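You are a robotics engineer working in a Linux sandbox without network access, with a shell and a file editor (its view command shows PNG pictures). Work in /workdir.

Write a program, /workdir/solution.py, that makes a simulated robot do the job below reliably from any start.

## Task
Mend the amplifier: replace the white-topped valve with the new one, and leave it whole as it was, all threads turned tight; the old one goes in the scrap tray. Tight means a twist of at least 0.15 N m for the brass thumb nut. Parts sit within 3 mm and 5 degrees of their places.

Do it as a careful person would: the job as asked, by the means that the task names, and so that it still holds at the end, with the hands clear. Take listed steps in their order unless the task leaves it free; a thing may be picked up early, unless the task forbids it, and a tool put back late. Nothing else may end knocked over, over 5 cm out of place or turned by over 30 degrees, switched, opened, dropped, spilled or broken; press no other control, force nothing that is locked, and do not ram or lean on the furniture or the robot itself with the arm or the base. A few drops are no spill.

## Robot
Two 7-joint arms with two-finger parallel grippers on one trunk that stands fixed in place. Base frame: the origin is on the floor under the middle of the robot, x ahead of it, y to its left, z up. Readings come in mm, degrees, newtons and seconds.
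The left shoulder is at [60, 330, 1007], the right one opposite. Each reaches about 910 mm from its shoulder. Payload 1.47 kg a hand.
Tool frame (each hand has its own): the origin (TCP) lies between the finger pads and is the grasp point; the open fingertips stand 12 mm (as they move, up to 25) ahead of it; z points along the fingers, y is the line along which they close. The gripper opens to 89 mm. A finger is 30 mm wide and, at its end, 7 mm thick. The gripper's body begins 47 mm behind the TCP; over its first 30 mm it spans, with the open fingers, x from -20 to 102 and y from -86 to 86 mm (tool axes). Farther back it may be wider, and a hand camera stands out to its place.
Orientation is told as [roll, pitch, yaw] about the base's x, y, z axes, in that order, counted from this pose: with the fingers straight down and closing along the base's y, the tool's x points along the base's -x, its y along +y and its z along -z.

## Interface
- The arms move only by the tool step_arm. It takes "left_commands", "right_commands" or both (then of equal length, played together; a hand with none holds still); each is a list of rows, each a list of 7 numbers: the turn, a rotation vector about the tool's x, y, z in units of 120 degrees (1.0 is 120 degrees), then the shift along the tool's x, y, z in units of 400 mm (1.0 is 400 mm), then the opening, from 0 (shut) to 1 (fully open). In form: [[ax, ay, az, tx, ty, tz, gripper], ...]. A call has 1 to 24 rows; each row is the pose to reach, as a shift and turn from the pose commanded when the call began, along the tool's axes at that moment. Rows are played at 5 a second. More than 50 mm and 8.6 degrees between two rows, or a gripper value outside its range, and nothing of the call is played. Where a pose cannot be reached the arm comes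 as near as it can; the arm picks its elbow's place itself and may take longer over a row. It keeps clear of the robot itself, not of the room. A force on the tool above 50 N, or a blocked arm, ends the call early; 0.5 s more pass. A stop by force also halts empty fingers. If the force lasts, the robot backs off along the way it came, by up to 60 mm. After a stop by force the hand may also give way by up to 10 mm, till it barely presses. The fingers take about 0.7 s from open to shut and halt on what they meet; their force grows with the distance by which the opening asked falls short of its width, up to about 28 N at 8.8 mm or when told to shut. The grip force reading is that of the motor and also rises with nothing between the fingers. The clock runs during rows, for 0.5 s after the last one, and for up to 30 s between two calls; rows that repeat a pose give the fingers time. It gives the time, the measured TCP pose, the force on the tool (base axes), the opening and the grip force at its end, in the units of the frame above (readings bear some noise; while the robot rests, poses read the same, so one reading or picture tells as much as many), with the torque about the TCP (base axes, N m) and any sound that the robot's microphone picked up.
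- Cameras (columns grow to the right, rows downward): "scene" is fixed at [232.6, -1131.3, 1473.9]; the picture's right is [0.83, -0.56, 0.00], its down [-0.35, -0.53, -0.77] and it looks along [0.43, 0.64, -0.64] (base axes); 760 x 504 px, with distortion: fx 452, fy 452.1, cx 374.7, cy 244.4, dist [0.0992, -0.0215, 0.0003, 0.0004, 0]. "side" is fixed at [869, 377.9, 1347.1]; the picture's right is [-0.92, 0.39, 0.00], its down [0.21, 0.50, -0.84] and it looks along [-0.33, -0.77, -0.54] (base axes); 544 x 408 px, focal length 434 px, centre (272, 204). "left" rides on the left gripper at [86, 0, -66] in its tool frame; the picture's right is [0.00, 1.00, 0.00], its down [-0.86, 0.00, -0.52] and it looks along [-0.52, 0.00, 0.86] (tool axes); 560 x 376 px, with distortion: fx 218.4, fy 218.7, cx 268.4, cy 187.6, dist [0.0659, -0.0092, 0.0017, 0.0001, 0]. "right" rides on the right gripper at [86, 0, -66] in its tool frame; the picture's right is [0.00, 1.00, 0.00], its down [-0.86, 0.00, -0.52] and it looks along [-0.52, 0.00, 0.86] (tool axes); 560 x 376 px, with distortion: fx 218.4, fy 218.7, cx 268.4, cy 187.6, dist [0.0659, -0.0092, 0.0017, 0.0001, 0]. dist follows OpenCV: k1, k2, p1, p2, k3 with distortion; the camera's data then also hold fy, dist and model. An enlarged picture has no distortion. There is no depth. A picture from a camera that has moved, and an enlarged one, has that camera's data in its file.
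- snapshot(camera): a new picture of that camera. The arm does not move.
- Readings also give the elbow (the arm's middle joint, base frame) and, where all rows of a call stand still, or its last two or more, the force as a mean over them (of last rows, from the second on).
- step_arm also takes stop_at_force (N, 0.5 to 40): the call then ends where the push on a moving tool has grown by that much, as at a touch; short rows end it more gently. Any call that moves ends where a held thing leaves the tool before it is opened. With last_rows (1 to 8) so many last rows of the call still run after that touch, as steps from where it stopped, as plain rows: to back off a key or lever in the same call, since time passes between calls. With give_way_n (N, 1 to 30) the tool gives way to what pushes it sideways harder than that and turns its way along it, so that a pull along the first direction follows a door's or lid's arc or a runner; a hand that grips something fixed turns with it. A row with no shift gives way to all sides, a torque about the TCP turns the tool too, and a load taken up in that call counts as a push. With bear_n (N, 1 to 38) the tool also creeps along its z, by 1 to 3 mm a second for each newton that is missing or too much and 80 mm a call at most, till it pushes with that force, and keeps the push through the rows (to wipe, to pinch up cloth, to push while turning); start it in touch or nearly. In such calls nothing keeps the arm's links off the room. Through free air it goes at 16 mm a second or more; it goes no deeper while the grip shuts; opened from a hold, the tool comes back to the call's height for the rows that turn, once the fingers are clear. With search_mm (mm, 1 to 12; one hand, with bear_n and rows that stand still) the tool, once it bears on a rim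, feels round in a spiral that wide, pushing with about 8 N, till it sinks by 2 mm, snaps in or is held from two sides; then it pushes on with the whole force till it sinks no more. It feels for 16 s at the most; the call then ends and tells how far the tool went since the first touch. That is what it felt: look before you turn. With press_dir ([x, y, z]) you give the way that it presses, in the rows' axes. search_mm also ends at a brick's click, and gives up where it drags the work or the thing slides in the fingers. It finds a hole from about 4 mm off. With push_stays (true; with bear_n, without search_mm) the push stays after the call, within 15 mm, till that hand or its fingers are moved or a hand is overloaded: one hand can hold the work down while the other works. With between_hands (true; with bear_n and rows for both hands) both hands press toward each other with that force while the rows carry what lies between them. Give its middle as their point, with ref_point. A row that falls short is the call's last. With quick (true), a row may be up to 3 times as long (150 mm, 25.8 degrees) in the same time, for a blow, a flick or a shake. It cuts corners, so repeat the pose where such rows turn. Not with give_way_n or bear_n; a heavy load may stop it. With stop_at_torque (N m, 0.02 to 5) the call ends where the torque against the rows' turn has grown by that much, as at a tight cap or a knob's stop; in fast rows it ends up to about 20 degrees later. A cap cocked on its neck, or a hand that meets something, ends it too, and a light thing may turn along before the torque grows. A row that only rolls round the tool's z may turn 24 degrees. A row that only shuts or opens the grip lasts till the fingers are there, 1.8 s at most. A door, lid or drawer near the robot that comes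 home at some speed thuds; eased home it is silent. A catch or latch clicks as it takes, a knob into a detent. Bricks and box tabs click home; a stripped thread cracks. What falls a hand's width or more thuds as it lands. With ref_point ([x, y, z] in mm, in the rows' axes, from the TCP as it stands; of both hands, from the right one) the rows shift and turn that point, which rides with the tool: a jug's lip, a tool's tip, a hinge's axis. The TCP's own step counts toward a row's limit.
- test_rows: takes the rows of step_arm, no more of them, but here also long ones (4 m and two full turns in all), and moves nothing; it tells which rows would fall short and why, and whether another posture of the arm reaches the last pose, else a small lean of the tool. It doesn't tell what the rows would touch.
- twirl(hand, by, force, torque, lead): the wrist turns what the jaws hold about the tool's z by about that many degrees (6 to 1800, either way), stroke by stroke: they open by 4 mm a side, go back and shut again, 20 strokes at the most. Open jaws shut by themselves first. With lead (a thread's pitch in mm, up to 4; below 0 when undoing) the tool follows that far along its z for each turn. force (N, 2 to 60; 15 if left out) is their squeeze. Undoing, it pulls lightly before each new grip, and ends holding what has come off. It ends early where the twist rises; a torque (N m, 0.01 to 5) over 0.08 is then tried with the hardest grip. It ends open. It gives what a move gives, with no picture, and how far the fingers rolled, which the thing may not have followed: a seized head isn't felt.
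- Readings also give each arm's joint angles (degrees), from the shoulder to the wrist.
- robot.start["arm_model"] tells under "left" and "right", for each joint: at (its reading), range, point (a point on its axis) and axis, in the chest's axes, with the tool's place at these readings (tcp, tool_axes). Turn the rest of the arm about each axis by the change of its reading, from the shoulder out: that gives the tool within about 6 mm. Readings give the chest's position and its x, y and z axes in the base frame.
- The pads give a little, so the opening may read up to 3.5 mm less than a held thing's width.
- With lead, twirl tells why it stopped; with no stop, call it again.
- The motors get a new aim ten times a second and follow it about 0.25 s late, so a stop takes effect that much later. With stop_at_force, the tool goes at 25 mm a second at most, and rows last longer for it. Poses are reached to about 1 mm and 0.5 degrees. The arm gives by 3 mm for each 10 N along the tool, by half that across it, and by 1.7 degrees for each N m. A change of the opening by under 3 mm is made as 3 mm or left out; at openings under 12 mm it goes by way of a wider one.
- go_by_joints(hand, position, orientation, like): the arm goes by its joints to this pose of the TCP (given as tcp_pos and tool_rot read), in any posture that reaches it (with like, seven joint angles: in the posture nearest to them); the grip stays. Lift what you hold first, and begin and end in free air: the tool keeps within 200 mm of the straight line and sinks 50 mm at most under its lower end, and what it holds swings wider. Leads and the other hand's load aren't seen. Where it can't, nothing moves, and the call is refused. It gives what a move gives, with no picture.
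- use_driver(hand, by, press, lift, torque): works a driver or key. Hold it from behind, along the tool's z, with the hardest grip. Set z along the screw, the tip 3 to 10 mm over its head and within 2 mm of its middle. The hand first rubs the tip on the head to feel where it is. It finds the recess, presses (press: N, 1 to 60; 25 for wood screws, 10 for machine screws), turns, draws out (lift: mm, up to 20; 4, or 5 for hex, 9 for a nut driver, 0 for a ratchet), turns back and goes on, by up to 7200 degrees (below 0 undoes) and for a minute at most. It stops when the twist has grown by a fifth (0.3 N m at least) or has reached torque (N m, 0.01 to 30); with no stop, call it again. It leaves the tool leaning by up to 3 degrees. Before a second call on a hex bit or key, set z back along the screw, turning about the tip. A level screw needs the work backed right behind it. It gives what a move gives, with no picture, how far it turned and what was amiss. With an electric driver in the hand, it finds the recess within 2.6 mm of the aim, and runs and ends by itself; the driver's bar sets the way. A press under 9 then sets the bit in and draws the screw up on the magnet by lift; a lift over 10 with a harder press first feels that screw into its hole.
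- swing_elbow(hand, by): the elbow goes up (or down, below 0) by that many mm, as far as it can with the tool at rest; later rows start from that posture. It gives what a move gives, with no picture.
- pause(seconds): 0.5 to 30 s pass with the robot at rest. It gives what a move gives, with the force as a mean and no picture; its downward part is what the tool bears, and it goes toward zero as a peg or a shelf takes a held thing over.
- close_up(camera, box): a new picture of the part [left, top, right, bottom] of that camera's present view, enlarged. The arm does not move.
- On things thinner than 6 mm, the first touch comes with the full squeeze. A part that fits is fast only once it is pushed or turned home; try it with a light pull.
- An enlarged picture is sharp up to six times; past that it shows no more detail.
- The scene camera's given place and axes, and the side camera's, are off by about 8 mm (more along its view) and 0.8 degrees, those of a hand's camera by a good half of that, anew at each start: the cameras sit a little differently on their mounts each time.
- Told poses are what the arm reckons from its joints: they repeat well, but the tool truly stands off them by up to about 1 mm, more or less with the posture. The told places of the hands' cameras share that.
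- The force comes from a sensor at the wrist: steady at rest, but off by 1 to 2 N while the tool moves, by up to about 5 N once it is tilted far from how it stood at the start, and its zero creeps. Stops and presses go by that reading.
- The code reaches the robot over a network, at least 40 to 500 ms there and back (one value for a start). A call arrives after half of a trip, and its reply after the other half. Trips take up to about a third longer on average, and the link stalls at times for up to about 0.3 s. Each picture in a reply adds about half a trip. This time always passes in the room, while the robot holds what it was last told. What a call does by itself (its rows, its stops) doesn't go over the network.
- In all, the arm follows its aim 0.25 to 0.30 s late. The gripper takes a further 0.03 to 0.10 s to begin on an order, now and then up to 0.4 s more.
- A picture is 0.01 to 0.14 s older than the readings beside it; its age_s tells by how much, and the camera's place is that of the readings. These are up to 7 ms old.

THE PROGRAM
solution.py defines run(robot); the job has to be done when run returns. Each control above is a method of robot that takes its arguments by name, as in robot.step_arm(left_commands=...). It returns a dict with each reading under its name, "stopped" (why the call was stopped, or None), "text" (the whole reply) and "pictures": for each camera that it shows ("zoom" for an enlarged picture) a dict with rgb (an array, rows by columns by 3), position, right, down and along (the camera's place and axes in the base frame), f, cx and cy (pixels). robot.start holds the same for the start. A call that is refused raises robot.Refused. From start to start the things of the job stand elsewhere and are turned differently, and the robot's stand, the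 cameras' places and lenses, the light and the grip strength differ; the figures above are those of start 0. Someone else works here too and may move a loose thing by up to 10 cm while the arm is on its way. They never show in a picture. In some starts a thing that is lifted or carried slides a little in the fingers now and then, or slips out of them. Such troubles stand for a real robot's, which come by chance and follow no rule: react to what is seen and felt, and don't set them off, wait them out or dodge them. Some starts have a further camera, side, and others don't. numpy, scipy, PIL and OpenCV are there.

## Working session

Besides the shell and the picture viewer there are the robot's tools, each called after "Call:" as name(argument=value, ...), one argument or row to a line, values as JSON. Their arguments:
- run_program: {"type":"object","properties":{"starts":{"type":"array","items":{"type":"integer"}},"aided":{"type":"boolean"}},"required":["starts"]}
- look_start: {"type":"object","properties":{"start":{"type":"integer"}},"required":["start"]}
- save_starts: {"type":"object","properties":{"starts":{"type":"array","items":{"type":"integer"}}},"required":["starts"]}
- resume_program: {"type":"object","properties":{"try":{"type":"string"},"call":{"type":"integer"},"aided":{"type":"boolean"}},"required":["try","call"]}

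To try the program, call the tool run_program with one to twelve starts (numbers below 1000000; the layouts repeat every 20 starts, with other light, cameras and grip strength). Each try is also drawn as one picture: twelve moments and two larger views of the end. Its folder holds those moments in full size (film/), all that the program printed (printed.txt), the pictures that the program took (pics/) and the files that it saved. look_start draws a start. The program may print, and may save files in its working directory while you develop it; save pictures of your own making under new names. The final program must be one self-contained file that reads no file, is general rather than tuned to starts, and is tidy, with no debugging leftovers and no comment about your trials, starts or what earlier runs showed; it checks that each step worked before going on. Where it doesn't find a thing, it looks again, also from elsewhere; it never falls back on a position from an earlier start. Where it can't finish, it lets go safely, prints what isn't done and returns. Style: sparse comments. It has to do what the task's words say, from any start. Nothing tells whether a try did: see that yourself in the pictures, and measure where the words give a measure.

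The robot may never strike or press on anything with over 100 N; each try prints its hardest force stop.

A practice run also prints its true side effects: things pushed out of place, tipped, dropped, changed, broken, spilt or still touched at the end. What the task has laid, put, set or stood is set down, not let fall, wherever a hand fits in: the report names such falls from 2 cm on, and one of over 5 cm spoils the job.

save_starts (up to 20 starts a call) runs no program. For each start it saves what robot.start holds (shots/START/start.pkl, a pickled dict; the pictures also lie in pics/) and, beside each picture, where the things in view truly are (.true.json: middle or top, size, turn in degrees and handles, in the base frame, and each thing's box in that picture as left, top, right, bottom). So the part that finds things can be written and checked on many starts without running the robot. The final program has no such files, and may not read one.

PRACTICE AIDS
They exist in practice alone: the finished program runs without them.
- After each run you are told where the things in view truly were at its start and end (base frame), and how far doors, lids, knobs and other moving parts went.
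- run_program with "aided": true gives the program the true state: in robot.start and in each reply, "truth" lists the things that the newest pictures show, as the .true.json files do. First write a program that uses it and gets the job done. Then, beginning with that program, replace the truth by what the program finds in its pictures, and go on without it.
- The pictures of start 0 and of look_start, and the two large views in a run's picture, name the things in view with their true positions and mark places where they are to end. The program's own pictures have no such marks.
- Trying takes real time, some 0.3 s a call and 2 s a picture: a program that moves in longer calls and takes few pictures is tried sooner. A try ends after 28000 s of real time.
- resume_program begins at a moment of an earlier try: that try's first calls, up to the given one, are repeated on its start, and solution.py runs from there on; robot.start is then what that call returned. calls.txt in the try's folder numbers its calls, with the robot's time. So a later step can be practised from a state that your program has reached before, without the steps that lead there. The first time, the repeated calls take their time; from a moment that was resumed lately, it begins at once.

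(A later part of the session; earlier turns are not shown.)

```bash
cd /workdir; ls runs; grep -v "regrip\|twist<unscrew" runs/013_start3/trace.txt | cut -c1-230 | sed -n '1,200p' | awk 'NR>40'
```

```text
002_start10
003_start4
004_start4
005_start4
006_start13
006_start3
007_start3
008_start3
009_start3
010_start0
010_start1
010_start11
010_start14
010_start6
011_start0
011_start1
011_start10
011_start14
011_start15
011_start2
011_start5
011_start9
012_start3
012_start4
013_start0
013_start11
013_start14
013_start3
013_start4
013_start7
93 208 step_ r lift<unscrew [644.1 -160.9 960.6] [-0.1 -0.2 -18.7] F [-0.1 0.0 -0.2] T [0.0 -0.01 -0.01] o 23.2  
# route second nut 2.5 ('right', 'lean 0', array([ 0., -0., 26.]), 'goal', array([650., -10., 740.]), 'tilt 0') 0.0s
94 209 step_ r glide<travel<carry<lay [644.3 -161.6 996.5] [0.0 -0.2 -18.7] F [-0.3 0.4 0.1] T [-0.06 -0.04 -0.01] o 23.2  
95 212 go_by r travel<carry<lay<store<unscrew [650.2 -9.8 811.3] [0.0 -0.1 -135.0] F [-0.2 -0.1 0.0] T [0.01 -0.02 -0.01] o 23.2  
# held second nut err [ 0.2 -0.8  0.3] yaw 135.0/-39.0 tilt 0.1/0
96 214 step_ r glide<lay<store<unscrew [649.5 -10.1 782.1] [0.0 -0.1 -134.9] F [0.0 0.5 0.5] T [-0.07 0.01 0.0] o 23.2  
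97 216 step_ r lay<store<unscrew [649.7 -9.6 766.8] [0.0 -0.1 -134.9] F [0.4 0.2 0.1] T [-0.02 0.04 -0.01] o 23.2 {'_force': 3} stopped in row 7 (right hand): force
98 217 step_ r set_jaws<let_go<lay<store<unscrew [649.7 -9.6 766.8] [0.0 -0.1 -134.9] F [0.1 0.1 -0.3] T [-0.02 0.02 -0.01] o 34.5  
99 218 step_ r glide<let_go<lay<store<unscrew [649.5 -9.8 811.3] [0.0 -0.1 -134.9] F [-0.3 -0.1 -0.5] T [0.02 -0.04 -0.01] o 34.5  
# let go ('second nut', 'err [ 0.  -1.   0.5] yaw 135.0/-39.0 tilt 0.0/0')
# ===== take off the bar
# route bar 10.9 ('right', 'lean 20', array([-0.,  6., 17.]), 'goal', array([690.,  90., 752.]), 'tilt 0') 0.1s
100 221 step_ r glide<travel<take<fetch<store [649.3 -10.3 880.4] [0.0 -0.1 -134.9] F [-0.2 0.3 0.2] T [-0.05 -0.04 -0.01] o 34.5  
101 224 go_by r travel<take<fetch<store [640.2 -264.6 1019.2] [-0.2 19.9 -93.0] F [-0.2 -0.6 0.6] T [0.05 -0.02 -0.02] o 34.5  
102 226 step_ r glide<travel<take<fetch<store [640.8 -265.4 950.6] [-0.2 19.9 -93.0] F [-0.4 -0.4 0.5] T [0.03 -0.06 -0.03] o 34.5  
103 228 step_ r set_jaws<take<fetch<store [640.0 -264.7 949.4] [-0.2 20.0 -93.1] F [-0.8 -0.2 0.4] T [0.0 -0.11 -0.05] o 58.5  
# fit bar reach 7 sup 0.82 moved [ 0.1 -0.2  0. ] err [ 0.2 -0.7  0. ] yaw -92.7/-93.0 tilt 0.0/0 0.3s
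105 230 step_ r glide<take<fetch<store [640.3 -263.3 945.1] [-0.1 19.9 -92.5] F [-0.5 -0.5 0.6] T [0.04 -0.07 -0.03] o 58.5  
106 232 step_ r glide<take<fetch<store [640.2 -249.9 907.3] [-0.2 20.0 -92.5] F [-0.5 -0.4 0.3] T [0.04 -0.07 -0.03] o 58.5 {'_force': 6} 
107 234 step_ r set_jaws<take<fetch<store [640.1 -250.1 907.3] [-0.2 19.9 -92.5] F [-0.7 -0.6 0.6] T [0.04 -0.09 -0.06] o 39.2  
108 235 step_ r lift<fetch<store [640.6 -249.6 952.6] [-0.2 19.9 -92.6] F [-0.6 -0.2 -0.1] T [-0.01 -0.08 -0.05] o 39.2  
109 237 step_ r glide<travel<carry<lay [639.9 -249.5 1022.7] [-0.2 19.9 -92.6] F [-0.6 -0.4 -0.1] T [0.03 -0.08 -0.04] o 39.2  
110 240 go_by r travel<carry<lay<store [683.8 88.9 884.0] [-0.2 19.7 -164.7] F [-0.4 0.3 -0.2] T [-0.04 -0.02 -0.03] o 39.2  
111 241 step_ r glide<travel<carry<lay<store [683.7 88.1 813.9] [-0.1 19.8 -164.7] F [0.0 0.3 -0.3] T [-0.04 0.02 -0.02] o 39.2  
# held bar err [ 0.9 -0.2 -0.4] yaw -164.9/-165.0 tilt 0.1/0
112 242 step_ r glide<lay<store [684.5 88.4 786.4] [-0.2 19.8 -164.7] F [-0.7 0.4 -0.2] T [-0.05 -0.06 -0.04] o 39.2  
113 244 step_ r lay<store [684.6 88.4 769.0] [-0.2 19.9 -164.7] F [-0.4 0.6 0.2] T [-0.06 -0.11 -0.04] o 39.2 {'_force': 3} stopped in row 7 (right hand): force
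114 245 step_ r set_jaws<let_go<lay<store [684.7 88.5 769.1] [-0.2 19.9 -164.7] F [-0.3 0.5 0.4] T [-0.06 -0.02 -0.04] o 58.5  
115 247 step_ r glide<let_go<lay<store [668.6 84.0 811.4] [-0.2 19.9 -164.7] F [0.0 0.7 0.4] T [-0.09 0.02 -0.05] o 58.5  
# let go ('bar', 'err [-1. -1.  0.] yaw -165.0/-165.0 tilt 0.0/0')
# ===== put the old valve in the scrap tray
116 250 go_by r travel<park<use<find<scrap [350.3 -330.0 1146.8] [0.1 0.2 -179.9] F [0.1 0.3 0.1] T [-0.03 0.01 -0.01] o 58.5  
117 251 step_ l set_jaws<calibrate<use<find<scrap [350.1 329.9 1146.7] [0.1 -0.1 180.0] F [0.4 0.4 0.0] T [-0.05 0.06 0.0] o 88.8  
118 254 go_by l travel<face<calibrate<use<find [619.8 -224.6 969.2] [-29.6 17.6 74.8] F [0.2 0.4 0.4] T [-0.02 0.05 -0.03] o 88.8  
120 257 step_ l glide<travel<face<calibrate<use [635.6 -219.5 975.2] [-11.3 34.0 121.3] F [0.0 0.3 0.5] T [0.01 0.05 -0.03] o 88.8  
122 259 step_ l glide<travel<face<calibrate<use [653.1 -202.9 974.1] [11.2 34.1 153.3] F [0.2 0.5 0.2] T [-0.03 0.04 -0.04] o 88.8  
124 261 step_ l glide<travel<face<calibrate<use [656.4 -185.8 969.0] [29.6 17.7 -160.3] F [0.0 0.5 0.4] T [-0.01 0.02 -0.04] o 88.8  
# cal left [ 3.47  2.52 -0.95] [-0.02  0.14 -0.03] err [ 0.1 -0.4  0. ] yaw -92.8/-93.0 tilt 0.0/0 3.6s
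126 267 go_by l travel<face<find<scrap [598.8 185.9 899.8] [0.1 31.0 -141.9] F [0.3 -0.4 0.0] T [0.07 0.03 0.05] o 88.8  
128 272 go_by l travel<face<identify<find<scrap [605.7 239.1 859.3] [-0.1 31.4 110.0] F [0.0 0.9 0.2] T [-0.09 0.01 -0.02] o 88.8  
# fit scrap tray reach 14 sup 0.84 moved [5.1 2.2 0. ] err [0.1 0.2 0. ] yaw -157.7/-68.0 tilt 0.0/0 0.3s
# fit scrap tray reach 3 sup 0.83 moved [-0.  0.  0.] err [0.1 0.2 0. ] yaw -157.7/-68.0 tilt 0.0/0 0.1s
# route old valve 7.0 ('right', 'lean 10', array([-2., -0., 34.]), 'goal', array([636., 203., 775.]), 'tilt 62') 0.1s
130 276 go_by l travel<park<use<take<fetch<scrap [349.8 330.3 1147.1] [0.1 0.3 -179.9] F [0.3 0.3 0.2] T [-0.03 0.05 0.0] o 88.8  
131 279 go_by r travel<take<fetch<scrap [638.9 -289.0 953.1] [-0.1 10.1 -92.9] F [-0.4 -0.3 0.1] T [0.04 -0.05 -0.03] o 58.5  
132 280 step_ r glide<travel<take<fetch<scrap [638.9 -289.0 918.7] [-0.1 10.1 -93.0] F [-0.4 -0.1 0.3] T [0.01 -0.05 -0.02] o 58.5  
133 282 step_ r set_jaws<take<fetch<scrap [638.9 -289.0 918.6] [-0.1 10.1 -93.0] F [-0.2 -0.3 0.2] T [0.03 -0.01 -0.02] o 43.2  
# fit old valve reach 7 sup 0.94 moved [ 0.2 -1.   0. ] err [ 0.6 -1.4  0. ] yaw 177.2/-93.0 tilt 0.5/0 0.1s
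135 283 step_ r glide<take<fetch<scrap [639.0 -288.9 913.2] [-0.1 10.1 -93.0] F [-0.3 0.0 0.5] T [-0.01 -0.03 -0.02] o 43.2  
136 286 step_ r glide<take<fetch<scrap [639.3 -283.0 874.3] [-0.2 10.8 -93.0] F [-0.2 0.0 0.4] T [-0.01 -0.01 -0.02] o 43.5 {'_force': 6} 
137 287 step_ r set_jaws<take<fetch<scrap [639.3 -283.2 874.5] [-0.2 10.8 -93.0] F [-0.3 -0.2 0.7] T [0.02 0.02 -0.02] o 28.8  
138 289 step_ r lift<fetch<scrap [639.4 -283.4 919.4] [-0.2 10.8 -93.0] F [-0.5 -0.1 -0.3] T [0.0 -0.07 -0.02] o 28.8  heard: pop
139 291 step_ r glide<travel<overlook<aim_at<scrap [638.8 -283.8 1028.4] [-0.3 11.1 -93.0] F [-0.2 0.0 -0.4] T [-0.01 -0.03 -0.01] o 28.8  
140 293 go_by r travel<overlook<aim_at<scrap [641.7 136.5 908.2] [0.1 -51.8 -8.2] F [-0.6 1.2 0.1] T [-0.09 0.02 -0.16] o 28.8  
141 294 step_ r glide<travel<overlook<aim_at<scrap [571.8 136.4 838.5] [0.4 -51.7 -8.1] F [-0.2 1.1 -0.4] T [-0.08 0.01 -0.15] o 28.8  
# fit scrap tray reach 7 sup 0.44 moved [-4.3 -0.2  0. ] err [-4.1  0.1  0. ] yaw -157.6/-68.0 tilt 0.0/0 0.4s
# fit held old valve sup 0.82 moved [ 0.2 -0.  -0. ] [-0.  -0.1 -0. ] err [ 0.9 -0.5  0.1] y -> err [ 0.7 -0.5 -0. ] yaw -97.8/-8.0 tilt 62.1/63
143 296 step_ r glide<travel<carry<aim_at<scrap [601.9 207.0 838.4] [0.3 -51.7 -8.0] F [-0.5 1.4 -0.1] T [-0.1 0.0 -0.16] o 28.8  
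# held old valve err [-0.  -0.9 -0. ] yaw -97.7/-8.0 tilt 62.0/63
# held old valve err [-0.  -0.9 -0. ] yaw -97.7/-8.0 tilt 62.0/63
144 297 step_ r glide<lay<scrap [602.4 206.9 808.6] [0.3 -51.7 -8.0] F [-0.5 1.3 -0.5] T [-0.11 -0.02 -0.17] o 28.8  
145 299 step_ r lay<scrap [602.8 207.0 792.8] [0.3 -51.8 -8.0] F [-0.2 1.8 0.7] T [-0.12 -0.04 -0.18] o 28.8 {'_force': 3} stopped in row 7 (right hand): force
146 300 step_ r set_jaws<let_go<lay<scrap [602.8 207.0 792.8] [0.3 -51.8 -8.0] F [-0.4 1.4 0.5] T [-0.11 0.03 -0.17] o 42.5  
147 302 step_ r glide<let_go<lay<scrap [567.6 210.6 820.8] [0.3 -51.8 -8.0] F [-0.3 1.7 0.7] T [-0.12 0.06 -0.21] o 42.5  
# let go ('old valve', 'err [-9.1  5.1  0.3] yaw 82.4/-104.0 tilt 91.3/92')
# ===== plug in the new valve
148 304 step_ r glide<travel<face<find<stand [464.8 102.1 891.4] [0.5 -51.8 -8.1] F [-0.1 1.5 0.2] T [-0.11 0.01 -0.19] o 42.5  
149 308 go_by r travel<face<find<stand<plug_in [567.2 -497.7 969.4] [0.1 31.3 -145.1] F [-0.7 0.3 0.5] T [-0.06 -0.04 -0.06] o 42.5  
150 308 step_ r glide<travel<face<find<stand<plug_in [567.3 -497.7 899.2] [0.1 31.3 -144.9] F [-0.7 0.5 0.6] T [-0.08 -0.04 -0.07] o 42.5  
152 310 step_ r glide<travel<face<identify<find<stand [578.5 -513.8 808.6] [-0.1 31.1 -130.2] F [-1.3 -0.2 0.6] T [-0.01 -0.13 -0.08] o 42.5  
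# fit valve holder reach 14 sup 1.00 moved [ 0.8 -0.7  0. ] err [-0.2 -0.7  0. ] yaw 89.6/-90.0 tilt 0.0/0 0.2s
# fit valve holder reach 3 sup 1.00 moved [ 0. -0.  0.] err [-0.2 -0.7  0. ] yaw 89.6/-90.0 tilt 0.0/0 0.2s
154 313 step_ r glide<travel<face<find<stand<plug_in [570.6 -625.7 899.6] [-0.1 31.0 -178.1] F [-0.3 1.2 0.0] T [-0.13 -0.03 -0.11] o 42.5  
156 318 go_by r travel<face<identify<find<stand<plug_in [608.4 -593.0 823.9] [0.2 31.3 90.2] F [0.9 0.7 -1.0] T [-0.14 0.11 -0.08] o 42.5  
# fit new valve reach 14 sup 0.87 moved [-5.2  0.9 -0.1] err [-0.2  0.9  0.2] yaw 90.0/-93.0 tilt 91.3/91 0.4s
# fit new valve reach 14 sup 0.46 moved [-12.4   2.2   0.3] err [-7.4  2.2  0.6] yaw -90.0/-93.0 tilt 91.3/91 0.4s
# fit new valve reach 3 sup 0.88 moved [-0. -0. -0.] err [-0.2  0.9  0.2] yaw 90.0/-93.0 tilt 91.3/91 0.2s
# route new valve 1.4 ('right', 'lean 35', array([-14.,   0.,  25.]), 'goal', array([ 605., -484.,  800.]), 'tilt 0') 0.1s
158 321 step_ r glide<travel<take<fetch<stand [608.6 -592.6 934.4] [0.1 31.3 90.2] F [0.9 0.7 -0.6] T [-0.12 0.12 -0.09] o 42.5  
159 324 go_by r travel<take<fetch<stand<plug_in [540.9 -629.4 828.8] [0.3 56.3 178.1] F [-0.4 1.2 0.2] T [-0.09 0.0 -0.17] o 42.5  
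160 325 step_ r glide<travel<take<fetch<stand<plug_in [540.6 -629.9 794.5] [0.4 56.3 178.2] F [-0.7 0.9 -0.3] T [-0.06 -0.09 -0.13] o 42.5  
161 326 step_ r set_jaws<take<fetch<stand<plug_in [540.5 -629.4 794.3] [0.3 56.2 178.1] F [-0.5 1.4 0.5] T [-0.1 0.02 -0.19] o 42.5  
# fit new valve reach 7 sup 0.80 moved [-0.8 -1.3 -0. ] err [-1.1 -0.4  0.2] yaw 90.0/-93.0 tilt 91.3/91 0.3s
163 328 step_ r glide<take<fetch<stand<plug_in [543.4 -631.4 790.7] [0.3 56.2 178.1] F [-0.4 1.5 0.5] T [-0.1 0.03 -0.2] o 42.5  
164 330 step_ r glide<take<fetch<stand<plug_in [577.3 -632.1 768.7] [0.3 56.2 178.0] F [-0.6 1.4 0.3] T [-0.1 0.0 -0.18] o 42.5 {'_force': 6} 
165 331 step_ r set_jaws<take<fetch<stand<plug_in [577.0 -632.1 768.6] [0.3 56.2 178.0] F [-0.9 1.7 0.3] T [-0.11 -0.03 -0.21] o 28.8  
166 333 step_ r lift<fetch<stand<plug_in [576.5 -632.2 813.8] [0.2 56.2 178.0] F [-0.3 1.6 -0.2] T [-0.1 0.0 -0.21] o 28.8  
# REFUSED go_by_joints it found no way there; nothing moved
168 336 go_by r travel<overlook<aim_at<into_holder<stand [597.4 -797.4 843.9] [-1.6 22.2 115.1] F [0.5 0.6 -0.5] T [-0.07 0.08 -0.07] o 28.8  
169 338 go_by r travel<overlook<aim_at<into_holder<stand [607.1 -496.9 1029.2] [0.4 -35.1 99.4] F [-0.9 -0.7 0.1] T [0.03 -0.11 -0.1] o 28.8  
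170 339 step_ r glide<travel<overlook<aim_at<into_holder<sta [607.5 -497.4 869.6] [0.1 -35.1 99.8] F [-1.0 -1.3 1.1] T [0.03 -0.13 -0.11] o 28.8  
# fit valve holder reach 7 sup 0.81 moved [-0.4 -0.3  0. ] err [-0.7 -1.   0. ] yaw 89.5/-90.0 tilt 0.0/0 0.2s
# fit held new valve sup 0.67 moved [-0.6  0.2 -0. ] [-0.   0.1  0. ] err [ 0.1 -1.6  0.9] y -> err [-0.2 -1.2  1.3] yaw -170.4/-131.0 tilt 0.1/0
# held new valve err [ 0.1 -1.6  0.9] yaw -170.4/-131.0 tilt 0.1/0
172 341 step_ r glide<seat<into_holder<stand<plug_in [607.2 -497.7 846.8] [0.3 -35.1 99.6] F [-1.0 -1.0 0.3] T [0.06 -0.12 -0.1] o 28.8  
173 342 step_ r seat<into_holder<stand<plug_in [607.3 -497.6 847.2] [0.3 -35.1 99.7] F [-0.8 -0.8 0.3] T [0.03 -0.1 -0.08] o 28.8  
174 344 step_ r glide<seat<into_holder<stand<plug_in [607.1 -497.6 824.6] [0.3 -35.1 99.7] F [-0.7 -1.0 1.0] T [0.04 -0.11 -0.09] o 28.8 {'_force': 4} stopped in row 7 (right hand): force
175 345 step_ r set_jaws<let_go<into_holder<stand<plug_in [607.1 -497.5 824.6] [0.3 -35.1 99.7] F [-1.0 -0.9 0.7] T [0.05 -0.12 -0.1] o 42.5  
176 347 step_ r glide<let_go<into_holder<stand<plug_in [611.2 -523.4 860.4] [0.3 -35.1 99.6] F [-0.8 -0.9 0.5] T [0.07 -0.1 -0.09] o 42.5  
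# let go ('new valve', 'err [ 0.3 -2.  -0.2] yaw -170.5/-131.0 tilt 0.0/0')
177 348 step_ r glide<travel<face<read_stripe<plug_in [610.5 -523.0 894.8] [0.4 -35.1 99.6] F [-0.4 -0.7 -0.4] T [0.1 -0.02 -0.04] o 42.5  
178 352 go_by r travel<face<read_stripe<plug_in [548.8 -598.4 818.0] [-18.9 69.8 -161.1] F [-1.5 0.0 1.4] T [-0.12 0.1 -0.14] o 42.5  
179 354 step_ r glide<travel<face<read_stripe<plug_in [548.0 -528.8 818.7] [-18.9 69.8 -161.1] F [-1.3 0.0 1.3] T [-0.1 0.08 -0.13] o 42.5  
# fit new valve reach 7 sup 0.92 moved [-1.8 -0.2  0. ] err [-1.4 -2.2 -0.2] yaw -170.5/-131.0 tilt 0.3/0 0.1s
# stripe None False err [-1.4 -2.2 -0.2] yaw -170.5/-131.0 tilt 0.3/0
181 356 step_ r glide<travel<face<read_stripe<plug_in [590.9 -549.1 831.0] [-9.9 60.3 -113.3] F [-0.7 -0.9 1.6] T [-0.13 -0.01 -0.09] o 42.5  
# fit new valve reach 7 sup 1.00 moved [ 2.1  0.9 -0. ] err [ 0.7 -1.3 -0.3] yaw -170.5/-131.0 tilt 0.3/0 0.1s
# stripe None False err [ 0.7 -1.3 -0.3] yaw -170.5/-131.0 tilt 0.3/0
# fit new valve reach 7 sup 1.00 moved [ 0.  -0.1 -0. ] err [ 0.7 -1.4 -0.3] yaw -170.5/-131.0 tilt 0.2/0 0.1s
# stripe None False err [ 0.7 -1.4 -0.3] yaw -170.5/-131.0 tilt 0.2/0
184 360 step_ r glide<travel<face<read_stripe<plug_in [591.3 -549.1 941.5] [-9.9 60.3 -113.3] F [-1.5 -0.8 1.6] T [-0.13 -0.06 -0.18] o 42.5  
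185 364 go_by r travel<face<read_stripe<plug_in [547.3 -521.0 900.6] [10.5 60.3 161.7] F [0.5 1.9 -0.2] T [-0.11 0.03 -0.25] o 42.5  
186 365 step_ r glide<travel<face<read_stripe<plug_in [546.6 -450.6 831.3] [9.3 60.5 161.2] F [0.3 1.6 0.1] T [-0.07 0.05 -0.22] o 42.5  
# fit new valve reach 7 sup 0.98 moved [-1.5  1.3  0. ] err [-0.8 -0.  -0.2] yaw -170.5/-131.0 tilt 0.3/0 0.1s
# stripe 39.0804505313649 -131.43223534564834 err [-0.8 -0.  -0.2] yaw -170.5/-131.0 tilt 0.3/0
# route new valve 1.3 ('right', 'lean 0', array([-0., -0., 33.]), 'goal', array([ 639., -279.,  840.]), 'tilt 0') 0.2s
# route new valve 1.3 ('right', 'lean 0', array([-0., -0., 33.]), 'goal', array([ 639., -279.,  840.]), 'tilt 0') 0.2s
188 371 step_ r glide<travel<take<fetch<plug_in [546.1 -450.1 941.5] [9.4 60.4 161.3] F [0.3 1.7 -0.2] T [-0.11 0.0 -0.23] o 42.5  
189 374 go_by r travel<take<fetch<plug_in [603.6 -483.1 912.5] [-0.2 0.0 -143.3] F [-0.1 0.2 0.1] T [-0.01 -0.01 -0.01] o 42.5  
190 375 step_ r glide<travel<take<fetch<plug_in [603.0 -481.7 878.3] [-0.2 -0.1 -143.3] F [-0.1 0.2 -0.2] T [-0.02 0.0 -0.01] o 42.5  
191 377 step_ r set_jaws<take<fetch<plug_in [603.1 -481.8 877.1] [-0.2 -0.1 -143.3] F [0.1 0.1 -0.2] T [0.0 0.02 0.0] o 42.5  
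# fit new valve reach 7 sup 0.99 moved [ 1.1 -1.4 -0. ] err [ 0.2 -1.5 -0.3] yaw -131.4/-131.0 tilt 0.4/0 0.1s
193 378 step_ r glide<take<fetch<plug_in [603.5 -483.3 872.6] [-0.4 0.4 -143.3] F [-0.2 0.1 0.2] T [0.01 -0.03 0.0] o 42.5  
194 380 step_ r glide<take<fetch<plug_in [603.9 -483.5 831.9] [-0.4 0.4 -143.3] F [0.0 0.2 0.0] T [-0.01 0.02 -0.01] o 42.5 {'_force': 6} 
195 382 step_ r set_jaws<take<fetch<plug_in [603.9 -483.6 832.1] [-0.4 0.4 -143.3] F [0.2 0.3 -0.2] T [-0.03 0.03 0.0] o 28.5  
196 383 step_ r lift<fetch<plug_in [604.1 -483.6 877.8] [-0.4 0.4 -143.3] F [-0.2 -0.2 -0.7] T [0.05 -0.02 -0.01] o 28.5  
197 385 step_ r glide<travel<overlook<aim_at<plug_in [554.2 -434.1 877.4] [-0.4 0.4 -143.3] F [0.0 0.2 -0.5] T [-0.01 0.01 0.0] o 28.5  
198 387 go_by r travel<overlook<aim_at<plug_in [569.9 -279.2 917.8] [-0.4 0.2 -104.6] F [-0.1 0.1 -0.2] T [0.01 -0.01 -0.01] o 28.5  
199 388 step_ r glide<travel<overlook<aim_at<plug_in [639.8 -279.7 916.6] [-0.2 -0.1 -104.7] F [-0.1 0.1 -0.7] T [0.0 0.01 -0.01] o 28.5  
# fit socket reach 7 sup 0.97 moved [ 0.2 -0.7  0. ]  0.1s
# fit held new valve sup 0.98 moved [-0.4  0.3 -0. ] [ 0.   0.2 -0. ] err [-0.3 -0.6 -0.8] y -> err [-0.1 -1.  -0.7] yaw -92.8/-92.0 tilt 0.0/0
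# held new valve err [-0.1 -1.  -0.7] yaw -92.8/-92.0 tilt 0.0/0
201 389 step_ r glide<seat<plug_in [639.5 -279.9 896.2] [-0.2 0.0 -104.7] F [0.2 0.1 -0.8] T [0.0 0.04 -0.01] o 28.5  
202 390 step_ r seat<plug_in [639.5 -279.9 896.0] [-0.2 0.0 -104.7] F [-0.2 0.3 -0.8] T [-0.03 -0.03 -0.01] o 28.5  
203 392 step_ r glide<seat<plug_in [639.1 -279.8 881.5] [-0.2 -0.1 -104.7] F [-0.7 0.1 -0.4] T [-0.02 -0.01 0.0] o 28.5 {'_force': 4} stopped in row 6 (right hand): force
204 409 step_ r seat<plug_in [639.5 -279.0 876.9] [-0.7 -0.7 -103.7] F [0.8 -2.6 5.7] T [-0.21 -0.01 0.01] o 28.5 {'bear_n': 6, 'rch_mm': 3} the right tool went since the first touch: [-0.1, 0.7, -6.1]
205 413 step_ r plug_in [641.1 -279.3 872.1] [-0.8 -0.2 -104.7] F [-2.4 -0.4 1.2] T [0.03 0.09 0.02] o 28.5 {'_force': 27} heard: snap | stopped in row 14 (right hand): force
206 414 step_ r holds_fast<plug_in [640.9 -279.3 872.1] [-0.7 -0.2 -104.7] F [-0.8 -0.2 -1.1] T [0.04 0.05 0.02] o 28.5 {'_force': 4} stopped in row 4 (right hand): force
207 415 step_ r set_jaws<let_go<plug_in [640.9 -279.3 872.1] [-0.7 -0.2 -104.8] F [0.1 0.0 -0.3] T [0.0 0.03 0.0] o 43.2  
208 416 step_ r glide<let_go<plug_in [641.9 -278.9 916.9] [-0.7 -0.2 -104.7] F [0.1 0.1 -0.6] T [-0.01 0.03 -0.01] o 43.2  
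# let go ('socket', '') ('new valve', 'err [-0.4 -2.2  0. ] yaw -92.8/-92.0 tilt 0.0/2')
# fit new valve reach 7 sup 0.96 moved [1.3 0.3 0. ] err [ 0.9 -1.8  0. ] yaw -92.8/-92.0 tilt 0.8/2 0.1s
# ===== put the bar back
# route bar 6.0 ('right', 'lean 20', array([-0.,  6., 17.]), 'goal', array([ 641., -244.,  890.]), 'tilt 0') 0.1s
210 419 step_ r glide<travel<take<fetch<refit_bar [642.3 -278.7 1027.5] [-0.6 -0.2 -104.8] F [0.1 0.0 0.4] T [0.0 0.03 -0.01] o 43.2  
211 421 go_by r travel<take<fetch<refit_bar [669.2 84.9 812.0] [0.1 19.7 -165.0] F [-0.5 0.9 0.3] T [-0.1 -0.05 -0.05] o 43.2  
212 423 step_ r set_jaws<take<fetch<refit_bar [668.9 84.9 811.9] [-0.2 20.0 -165.1] F [-0.3 0.6 0.2] T [-0.07 -0.02 -0.04] o 58.5  
# fit bar reach 7 sup 0.75 moved [ 0.4 -0.4  0. ] err [-0.6 -1.4  0. ] yaw -164.8/-165.0 tilt 0.0/0 0.6s
214 424 step_ r glide<take<fetch<refit_bar [671.2 83.9 807.4] [-0.3 20.0 -165.1] F [-0.2 0.5 0.2] T [-0.06 -0.02 -0.03] o 58.5  
215 426 step_ r glide<take<fetch<refit_bar [684.1 87.7 769.9] [-0.2 20.0 -165.1] F [-0.4 0.5 0.1] T [-0.06 -0.04 -0.02] o 58.5 {'_force': 6} 
216 428 step_ r set_jaws<take<fetch<refit_bar [684.0 87.4 769.1] [-0.3 20.0 -165.1] F [-0.4 0.5 0.1] T [-0.02 -0.12 -0.03] o 39.2  
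217 429 step_ r lift<fetch<refit_bar [684.0 87.3 814.0] [-0.2 20.0 -165.1] F [-0.3 0.4 -0.6] T [-0.04 -0.03 -0.03] o 39.2  
218 432 step_ r glide<travel<overlook<aim_at<refit_bar [683.3 87.3 884.3] [-0.3 20.0 -165.1] F [-0.6 0.6 -0.4] T [-0.06 -0.05 -0.04] o 39.2  
219 435 go_by r travel<overlook<aim_at<refit_bar [641.4 -285.7 1032.2] [-0.2 20.1 -93.0] F [-0.4 -0.3 -0.6] T [0.04 -0.04 -0.03] o 38.8  
220 436 step_ r glide<travel<overlook<aim_at<refit_bar [641.0 -285.5 997.9] [-0.2 20.0 -93.1] F [-0.5 -0.3 -0.6] T [0.04 -0.07 -0.03] o 38.8  
# fit amplifier reach 7 sup 0.64 moved [ 0.3 -0.2  0. ] err [ 0.4 -0.6  0. ] yaw -92.7/-93.0 tilt 0.0/0 0.4s
# fit held bar sup 0.85 moved [-0.3  0.2  0.2] [-0.  0.  0.] err [ 0.3 -0.8 -0.2] y -> err [ 0.5 -1.  -0.5] yaw -92.8/-93.0 tilt 0.1/0
222 438 step_ r glide<travel<carry<aim_at<refit_bar [640.7 -250.1 951.9] [-0.2 20.0 -93.1] F [-0.5 -0.1 -0.5] T [0.01 -0.06 -0.03] o 38.8  
# held bar err [ 0.  -0.4 -0.2] yaw -92.8/-93.0 tilt 0.1/0
223 439 step_ r glide<seat<refit_bar [640.8 -249.9 930.9] [-0.2 20.0 -93.1] F [-0.7 -0.3 -0.5] T [0.04 -0.08 -0.04] o 38.8  
```

```bash
cd /workdir; awk '/===== tighten/{f=1} f' runs/013_start3/trace.txt | grep -v "regrip" | sed -E 's/ F \[[^]]*\]//' | cut -c1-190 | awk 'NR<200' | grep -v "travel" ; cat runs/013_start3/printed.txt; ls runs/013_start3
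```

```text
# ===== tighten the second nut
# strokes right lean 0 (np.float64(52.0), np.float64(344.0)) 0.7s
# route second nut 2.8 ('right', 'lean 0', array([ 0., -0., 26.]), 'goal', array([ 645., -161.,  896.]), 'tilt 0') 0.1s
231 453 step_ r set_jaws<take<fetch<screw_on [649.2 -10.0 811.9] [0.0 -0.1 -119.9] T [-0.02 0.03 0.0] o 34.5  
# fit second nut reach 7 sup 0.75 moved [ 0.3 -0.2  0. ] err [ 0.3 -1.2  0.5] yaw 150.0/-39.0 tilt 0.0/0 0.1s
233 454 step_ r glide<take<fetch<screw_on [649.2 -10.0 805.9] [-0.1 -0.1 -119.9] T [0.03 0.05 0.0] o 34.5  
234 457 step_ r glide<take<fetch<screw_on [650.1 -10.3 765.9] [-0.1 -0.1 -119.9] T [0.0 -0.01 0.0] o 34.5 {'_force': 6} 
235 458 step_ r set_jaws<take<fetch<screw_on [650.0 -10.2 766.9] [-0.1 -0.1 -119.9] T [0.03 -0.03 0.0] o 23.5  
236 459 step_ r lift<fetch<screw_on [650.6 -10.2 811.5] [-0.1 -0.1 -119.9] T [-0.01 0.01 -0.01] o 23.5  
# fit amplifier reach 7 sup 0.80 moved [0.  0.2 0. ] err [ 0.1 -0.2  0. ] yaw -92.8/-93.0 tilt 0.0/0 0.6s
# fit held second nut sup 0.94 moved [-0.8  0.2  0. ] [ 0. -0. -0.] err [ 0.8 -1.  -0.6] y -> err [ 1.6 -1.  -0.6] yaw -108.9/62.0 tilt 0.1/0
# held second nut err [ 0.8 -1.  -0.6] yaw -108.9/62.0 tilt 0.1/0
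240 468 step_ r glide<seat<screw_on [644.9 -160.1 938.0] [-0.2 -0.2 -18.8] T [0.01 -0.02 0.0] o 23.5  
241 468 step_ r seat<screw_on [644.8 -160.3 937.9] [-0.2 -0.2 -18.8] T [0.0 -0.02 0.0] o 23.5  
242 470 step_ r glide<seat<screw_on [645.7 -161.0 927.1] [-0.1 -0.3 -18.8] T [-0.02 -0.07 -0.01] o 23.5 {'_force': 4} stopped in row 5 (right hand): force
243 476 step_ r seat<screw_on [644.2 -161.5 922.0] [-0.3 -0.4 -18.8] T [0.03 -0.03 0.0] o 23.2 {'bear_n': 6, 'rch_mm': 3} the right tool went since the first touch: [-1.5, -0.4, -4.1] | stop
244 479 step_ r twist<screw_on [644.8 -162.1 921.0] [-0.1 0.1 48.8] T [-0.03 -0.02 0.02] o 22.8 {'torque': 0.2} 
248 489 step_ r twist<screw_on [645.1 -161.7 919.7] [0.0 -0.1 49.0] T [-0.11 0.03 0.02] o 23.2 {'torque': 0.2} 
252 498 step_ r twist<screw_on [645.2 -161.7 918.9] [0.1 0.0 49.2] T [0.03 0.01 -0.01] o 23.5 {'torque': 0.2} 
256 508 step_ r twist<screw_on [645.1 -161.7 918.4] [0.0 0.0 48.8] T [0.02 -0.01 0.02] o 23.5 {'torque': 0.2} 
260 517 step_ r twist<screw_on [644.8 -162.1 917.6] [-0.1 0.0 49.0] T [-0.02 -0.03 0.02] o 24.0 {'torque': 0.2} 
264 526 step_ r twist<screw_on [644.7 -162.2 916.9] [-0.1 0.0 48.8] T [0.02 0.01 0.02] o 24.0 {'torque': 0.2} 
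268 536 step_ r twist<screw_on [645.1 -161.7 915.8] [0.2 0.0 49.0] T [0.03 0.01 0.02] o 23.5 {'torque': 0.2} 
272 544 step_ r twist<screw_on [645.2 -161.9 915.2] [-0.1 -0.2 -176.7] T [0.02 -0.08 -0.07] o 22.8 {'torque': 0.2} stopped in row 10 (right hand): the torque grew by the amount asked
273 546 step_ r twist<tighten<screw_on [645.3 -161.9 915.2] [0.0 -0.2 -179.0] T [-0.01 0.01 0.29] o 22.8  
274 547 step_ r set_jaws<screw_on [644.8 -160.3 917.4] [0.0 -0.2 -179.6] T [-0.01 -0.01 0.0] o 34.0  
275 548 step_ r glide<screw_on [644.8 -160.0 962.7] [0.0 -0.2 -179.5] T [0.02 0.0 0.0] o 34.0  
# ===== tighten the first nut
# strokes right lean 0 (np.float64(36.0), np.float64(332.0)) 0.3s
# route first nut 3.2 ('right', 'lean 0', array([ 0., -0., 26.]), 'goal', array([ 637., -325.,  896.]), 'tilt 0') 0.0s
278 553 step_ r set_jaws<take<fetch<screw_on [729.8 -489.7 811.4] [-0.1 0.1 135.3] T [-0.01 -0.01 -0.02] o 34.0  
# fit first nut reach 7 sup 0.96 moved [-0.1 -0.6  0. ] err [-1.1 -0.6  0.5] yaw 45.0/-81.0 tilt 0.0/0 0.1s
280 554 step_ r glide<take<fetch<screw_on [730.0 -490.0 806.8] [-0.1 0.1 135.3] T [0.01 -0.02 -0.01] o 34.0  
281 556 step_ r glide<take<fetch<screw_on [729.3 -490.1 765.6] [-0.1 0.0 135.3] T [-0.01 0.02 0.0] o 34.0 {'_force': 6} 
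282 558 step_ r set_jaws<take<fetch<screw_on [729.3 -490.1 765.7] [-0.1 0.0 134.8] T [0.05 0.02 0.0] o 24.0  
283 559 step_ r lift<fetch<screw_on [729.6 -490.5 811.0] [0.0 0.0 134.8] T [0.03 -0.01 -0.01] o 24.0  
# fit amplifier reach 7 sup 0.71 moved [0.3 0.2 0. ] err [ 0.4 -0.2  0. ] yaw -92.8/-93.0 tilt 0.0/0 0.7s
# fit held first nut sup 0.81 moved [-0.1  0.1  0.1] [0.  0.1 0. ] err [ 0.1 -0.9  0.9] y -> err [ 0.3 -0.8  0.8] yaw -120.8/114.0 tilt 0.1/1
# held first nut err [ 0.5 -0.9  0.6] yaw -120.9/114.0 tilt 0.1/1
287 567 step_ r glide<seat<screw_on [638.0 -325.2 936.4] [-0.1 0.0 -31.1] T [0.01 0.0 -0.01] o 24.0  
288 568 step_ r seat<screw_on [638.0 -325.2 936.6] [-0.1 0.0 -31.1] T [0.01 -0.03 -0.01] o 24.0  
289 569 step_ r glide<seat<screw_on [638.3 -325.6 925.6] [0.0 -0.1 -31.1] T [0.02 0.04 0.0] o 24.0 {'_force': 4} stopped in row 5 (right hand): force
290 577 step_ r seat<screw_on [637.6 -326.0 921.2] [0.1 -0.9 -31.8] T [0.0 0.01 0.0] o 24.0 {'bear_n': 6, 'rch_mm': 3} the right tool went since the first touch: [-0.3, 0.1, -0.6] | stopped 
291 580 step_ r twist<screw_on [637.6 -325.1 920.4] [0.0 -0.1 32.9] T [0.0 -0.03 0.01] o 24.0 {'torque': 0.2} 
295 590 step_ r twist<screw_on [637.4 -325.7 920.3] [0.1 0.1 33.0] T [-0.01 -0.02 0.02] o 23.5 {'torque': 0.2} 
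299 600 step_ r twist<screw_on [637.1 -325.7 918.7] [0.1 0.1 32.9] T [0.03 -0.02 0.02] o 22.8 {'torque': 0.2} 
303 609 step_ r twist<screw_on [637.1 -325.8 918.8] [0.0 0.1 33.0] T [-0.03 0.03 0.01] o 23.2 {'torque': 0.2} 
307 618 step_ r twist<screw_on [636.8 -325.7 917.7] [0.0 0.3 32.9] T [-0.01 0.05 -0.01] o 23.5 {'torque': 0.2} 
311 628 step_ r twist<screw_on [637.4 -325.4 916.2] [0.0 -0.1 33.5] T [0.05 0.0 0.02] o 24.0 {'torque': 0.2} 
315 638 step_ r twist<screw_on [637.7 -325.4 915.8] [0.1 0.2 33.3] T [0.04 -0.05 0.02] o 23.2 {'torque': 0.2} 
319 646 step_ r twist<screw_on [637.2 -325.4 915.5] [0.0 0.0 -143.4] T [0.04 0.03 -0.2] o 22.8 {'torque': 0.2} stopped in row 8 (right hand): the torque grew by the amount asked
320 647 step_ r twist<tighten<screw_on [637.5 -325.2 915.4] [0.1 -0.2 -145.3] T [-0.06 0.0 0.22] o 22.8  
321 648 step_ r twist<tighten<screw_on [637.9 -325.1 915.4] [0.1 -0.4 -148.5] T [0.03 -0.03 0.22] o 22.8  
322 649 step_ r twist<tighten<screw_on [638.0 -325.2 915.4] [0.0 -0.1 -151.5] T [0.02 -0.03 0.3] o 23.2  
323 651 step_ r set_jaws<screw_on [637.9 -324.3 917.1] [0.1 -0.1 -152.0] T [-0.02 0.0 -0.01] o 34.0  
324 652 step_ r glide<screw_on [637.1 -324.3 962.9] [0.1 -0.1 -152.0] T [0.0 0.05 -0.01] o 34.0  
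# ===== move the hands clear
done, calls 325
calls.txt
film
film.png
log.pkl
pics
printed.txt
solution.py
trace.txt
```

```bash
cd /workdir; cat runs/013_start14/printed.txt; grep -n "" runs/013_start4/trace.txt | awk -F: '$1>=84 && $1<=104' | cut -c1-260; grep -n "^8[0-9] " runs/013_start4/trace.txt | cut -c1-300
```

```text
Setback: the left hand did not get where it was sent
Setback: no hand can bring the new valve where it belongs
Setback: no hand can bring the new valve where it belongs
Setback: no hand can bring the new valve where it belongs
Not done from: plug in the new valve
84:88 197 step_ r glide<lay<store<unscrew [630.8 -209.9 782.3] [-0.2 0.1 135.0] F [-0.3 -0.4 -0.4] T [0.05 -0.05 0.01] o 22.8  
85:89 199 step_ r lay<store<unscrew [630.4 -209.9 765.8] [-0.1 0.0 135.0] F [0.0 0.1 -0.3] T [-0.02 -0.03 0.01] o 22.8 {'_force': 3} stopped in row 7 (right hand): force
86:90 200 step_ r set_jaws<let_go<lay<store<unscrew [630.4 -209.9 765.8] [-0.1 0.0 135.0] F [0.0 0.0 -0.3] T [-0.01 0.0 0.01] o 34.0  
87:91 202 step_ r glide<let_go<lay<store<unscrew [629.4 -210.3 811.1] [-0.2 0.1 135.0] F [-0.2 -0.3 -0.5] T [0.03 -0.03 0.01] o 34.0  
88:# let go ('first nut', 'err [-2.   0.   0.5] yaw 45.0/-133.0 tilt 0.0/0')
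89:# ===== take off the second nut
90:# strokes left lean 0 (np.float64(12.0), np.float64(304.0)) 0.5s
91:92 205 go_by r travel<park<use<take<unscrew [349.7 -330.2 1146.7] [-0.1 0.2 179.8] F [-0.4 -0.5 0.1] T [0.06 -0.06 0.01] o 34.0  
92:93 209 go_by l travel<take<unscrew [624.7 90.3 960.6] [0.2 0.0 10.4] F [0.1 0.3 -0.5] T [-0.05 0.01 -0.01] o 88.7  
93:94 210 step_ l set_jaws<take<unscrew [624.7 90.4 961.3] [0.2 -0.1 10.5] F [0.1 0.1 -0.1] T [-0.01 0.01 -0.01] o 33.7  
94:# fit second nut reach 7 sup 0.83 moved [-0.8  0.1  0. ] err [ 0.7  0.4 -0.5] yaw -79.8/-92.0 tilt 0.0/0 0.1s
95:96 211 step_ l glide<take<unscrew [624.0 90.8 956.9] [0.2 -0.1 10.5] F [0.3 0.0 -0.1] T [-0.01 0.04 -0.01] o 33.7  
96:97 214 step_ l glide<take<unscrew [623.6 90.2 916.3] [0.2 -0.1 10.5] F [0.3 0.1 -0.1] T [-0.02 0.04 -0.01] o 33.7 {'_force': 6} 
97:98 215 step_ l set_jaws<take<unscrew [623.6 90.1 916.4] [0.2 -0.1 10.5] F [0.3 0.0 0.3] T [-0.03 0.02 0.01] o 23.5  
98:99 218 step_ l twist<unscrew [623.5 90.2 916.9] [-0.1 -0.2 -57.6] F [-0.3 -0.1 -0.3] T [-0.01 0.0 0.01] o 23.5  
99:100 220 step_ l twist<regrip<unscrew [623.6 90.3 917.1] [-0.1 -0.2 -57.7] F [-0.1 0.1 -0.1] T [-0.02 -0.01 -0.01] o 33.7  
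100:101 223 step_ l twist<regrip<unscrew [623.5 90.1 917.1] [0.0 -0.3 10.0] F [-0.3 0.0 -0.1] T [-0.01 -0.04 -0.02] o 33.7  
101:102 224 step_ l set_jaws<regrip<unscrew [623.4 90.3 917.3] [0.0 -0.3 10.0] F [0.2 0.2 -0.2] T [-0.02 0.03 -0.01] o 23.5  
102:103 228 step_ l twist<unscrew [623.3 90.5 918.1] [0.0 -0.1 -57.7] F [0.0 0.4 -0.3] T [0.0 0.06 0.0] o 23.5  
103:104 229 step_ l twist<regrip<unscrew [623.3 90.4 918.2] [0.0 -0.1 -57.7] F [0.0 -0.1 -0.5] T [0.01 -0.01 0.0] o 34.3  
104:105 233 step_ l twist<regrip<unscrew [623.2 91.0 917.9] [-0.1 0.0 10.2] F [-0.3 -0.2 -0.4] T [0.03 -0.04 -0.01] o 34.3  
72:80 181 step_ r twist<unscrew [619.5 -74.9 922.5] [0.0 -0.1 -10.0] F [1.6 -1.3 -0.3] T [-0.03 -0.09 0.0] o 23.1  
73:81 183 step_ r holds_fast<unscrew [619.0 -74.4 930.1] [0.1 0.1 -10.0] F [-0.4 -0.2 -0.3] T [0.03 -0.07 0.0] o 23.1 {'_force': 4} 
74:82 184 step_ r lift<unscrew [619.0 -74.1 961.3] [0.1 0.0 -10.0] F [0.1 0.0 -0.5] T [-0.01 0.01 0.01] o 23.1  
76:83 186 step_ r glide<travel<carry<lay [619.1 -75.4 996.6] [0.1 0.0 -10.0] F [0.0 -0.5 -0.5] T [0.07 -0.02 0.01] o 23.1  
77:84 189 go_by r travel<carry<lay<store<unscrew [622.9 -103.5 914.4] [-0.8 1.8 -118.1] F [-0.5 -2.8 4.6] T [-0.02 0.1 0.04] o 22.8  stopped (right hand): the force on the tool passed its limit at 76 N (the readings are from after the stop)
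79:85 190 step_ r glide<recover [622.0 -101.4 942.9] [-0.9 1.8 -117.7] F [-0.1 -0.2 -0.6] T [0.02 -0.01 0.01] o 22.8  
81:86 192 step_ r glide<travel<carry<lay [622.7 -101.3 977.3] [-0.9 1.8 -117.7] F [0.0 -0.1 -0.6] T [0.01 0.0 0.0] o 22.8  
82:87 196 go_by r travel<carry<lay<store<unscrew [630.0 -210.2 811.6] [-0.2 0.1 135.0] F [-0.3 0.2 -0.7] T [-0.03 -0.05 0.0] o 22.8  
84:88 197 step_ r glide<lay<store<unscrew [630.8 -209.9 782.3] [-0.2 0.1 135.0] F [-0.3 -0.4 -0.4] T [0.05 -0.05 0.01] o 22.8  
85:89 199 step_ r lay<store<unscrew [630.4 -209.9 765.8] [-0.1 0.0 135.0] F [0.0 0.1 -0.3] T [-0.02 -0.03 0.01] o 22.8 {'_force': 3} stopped in row 7 (right hand): force
```

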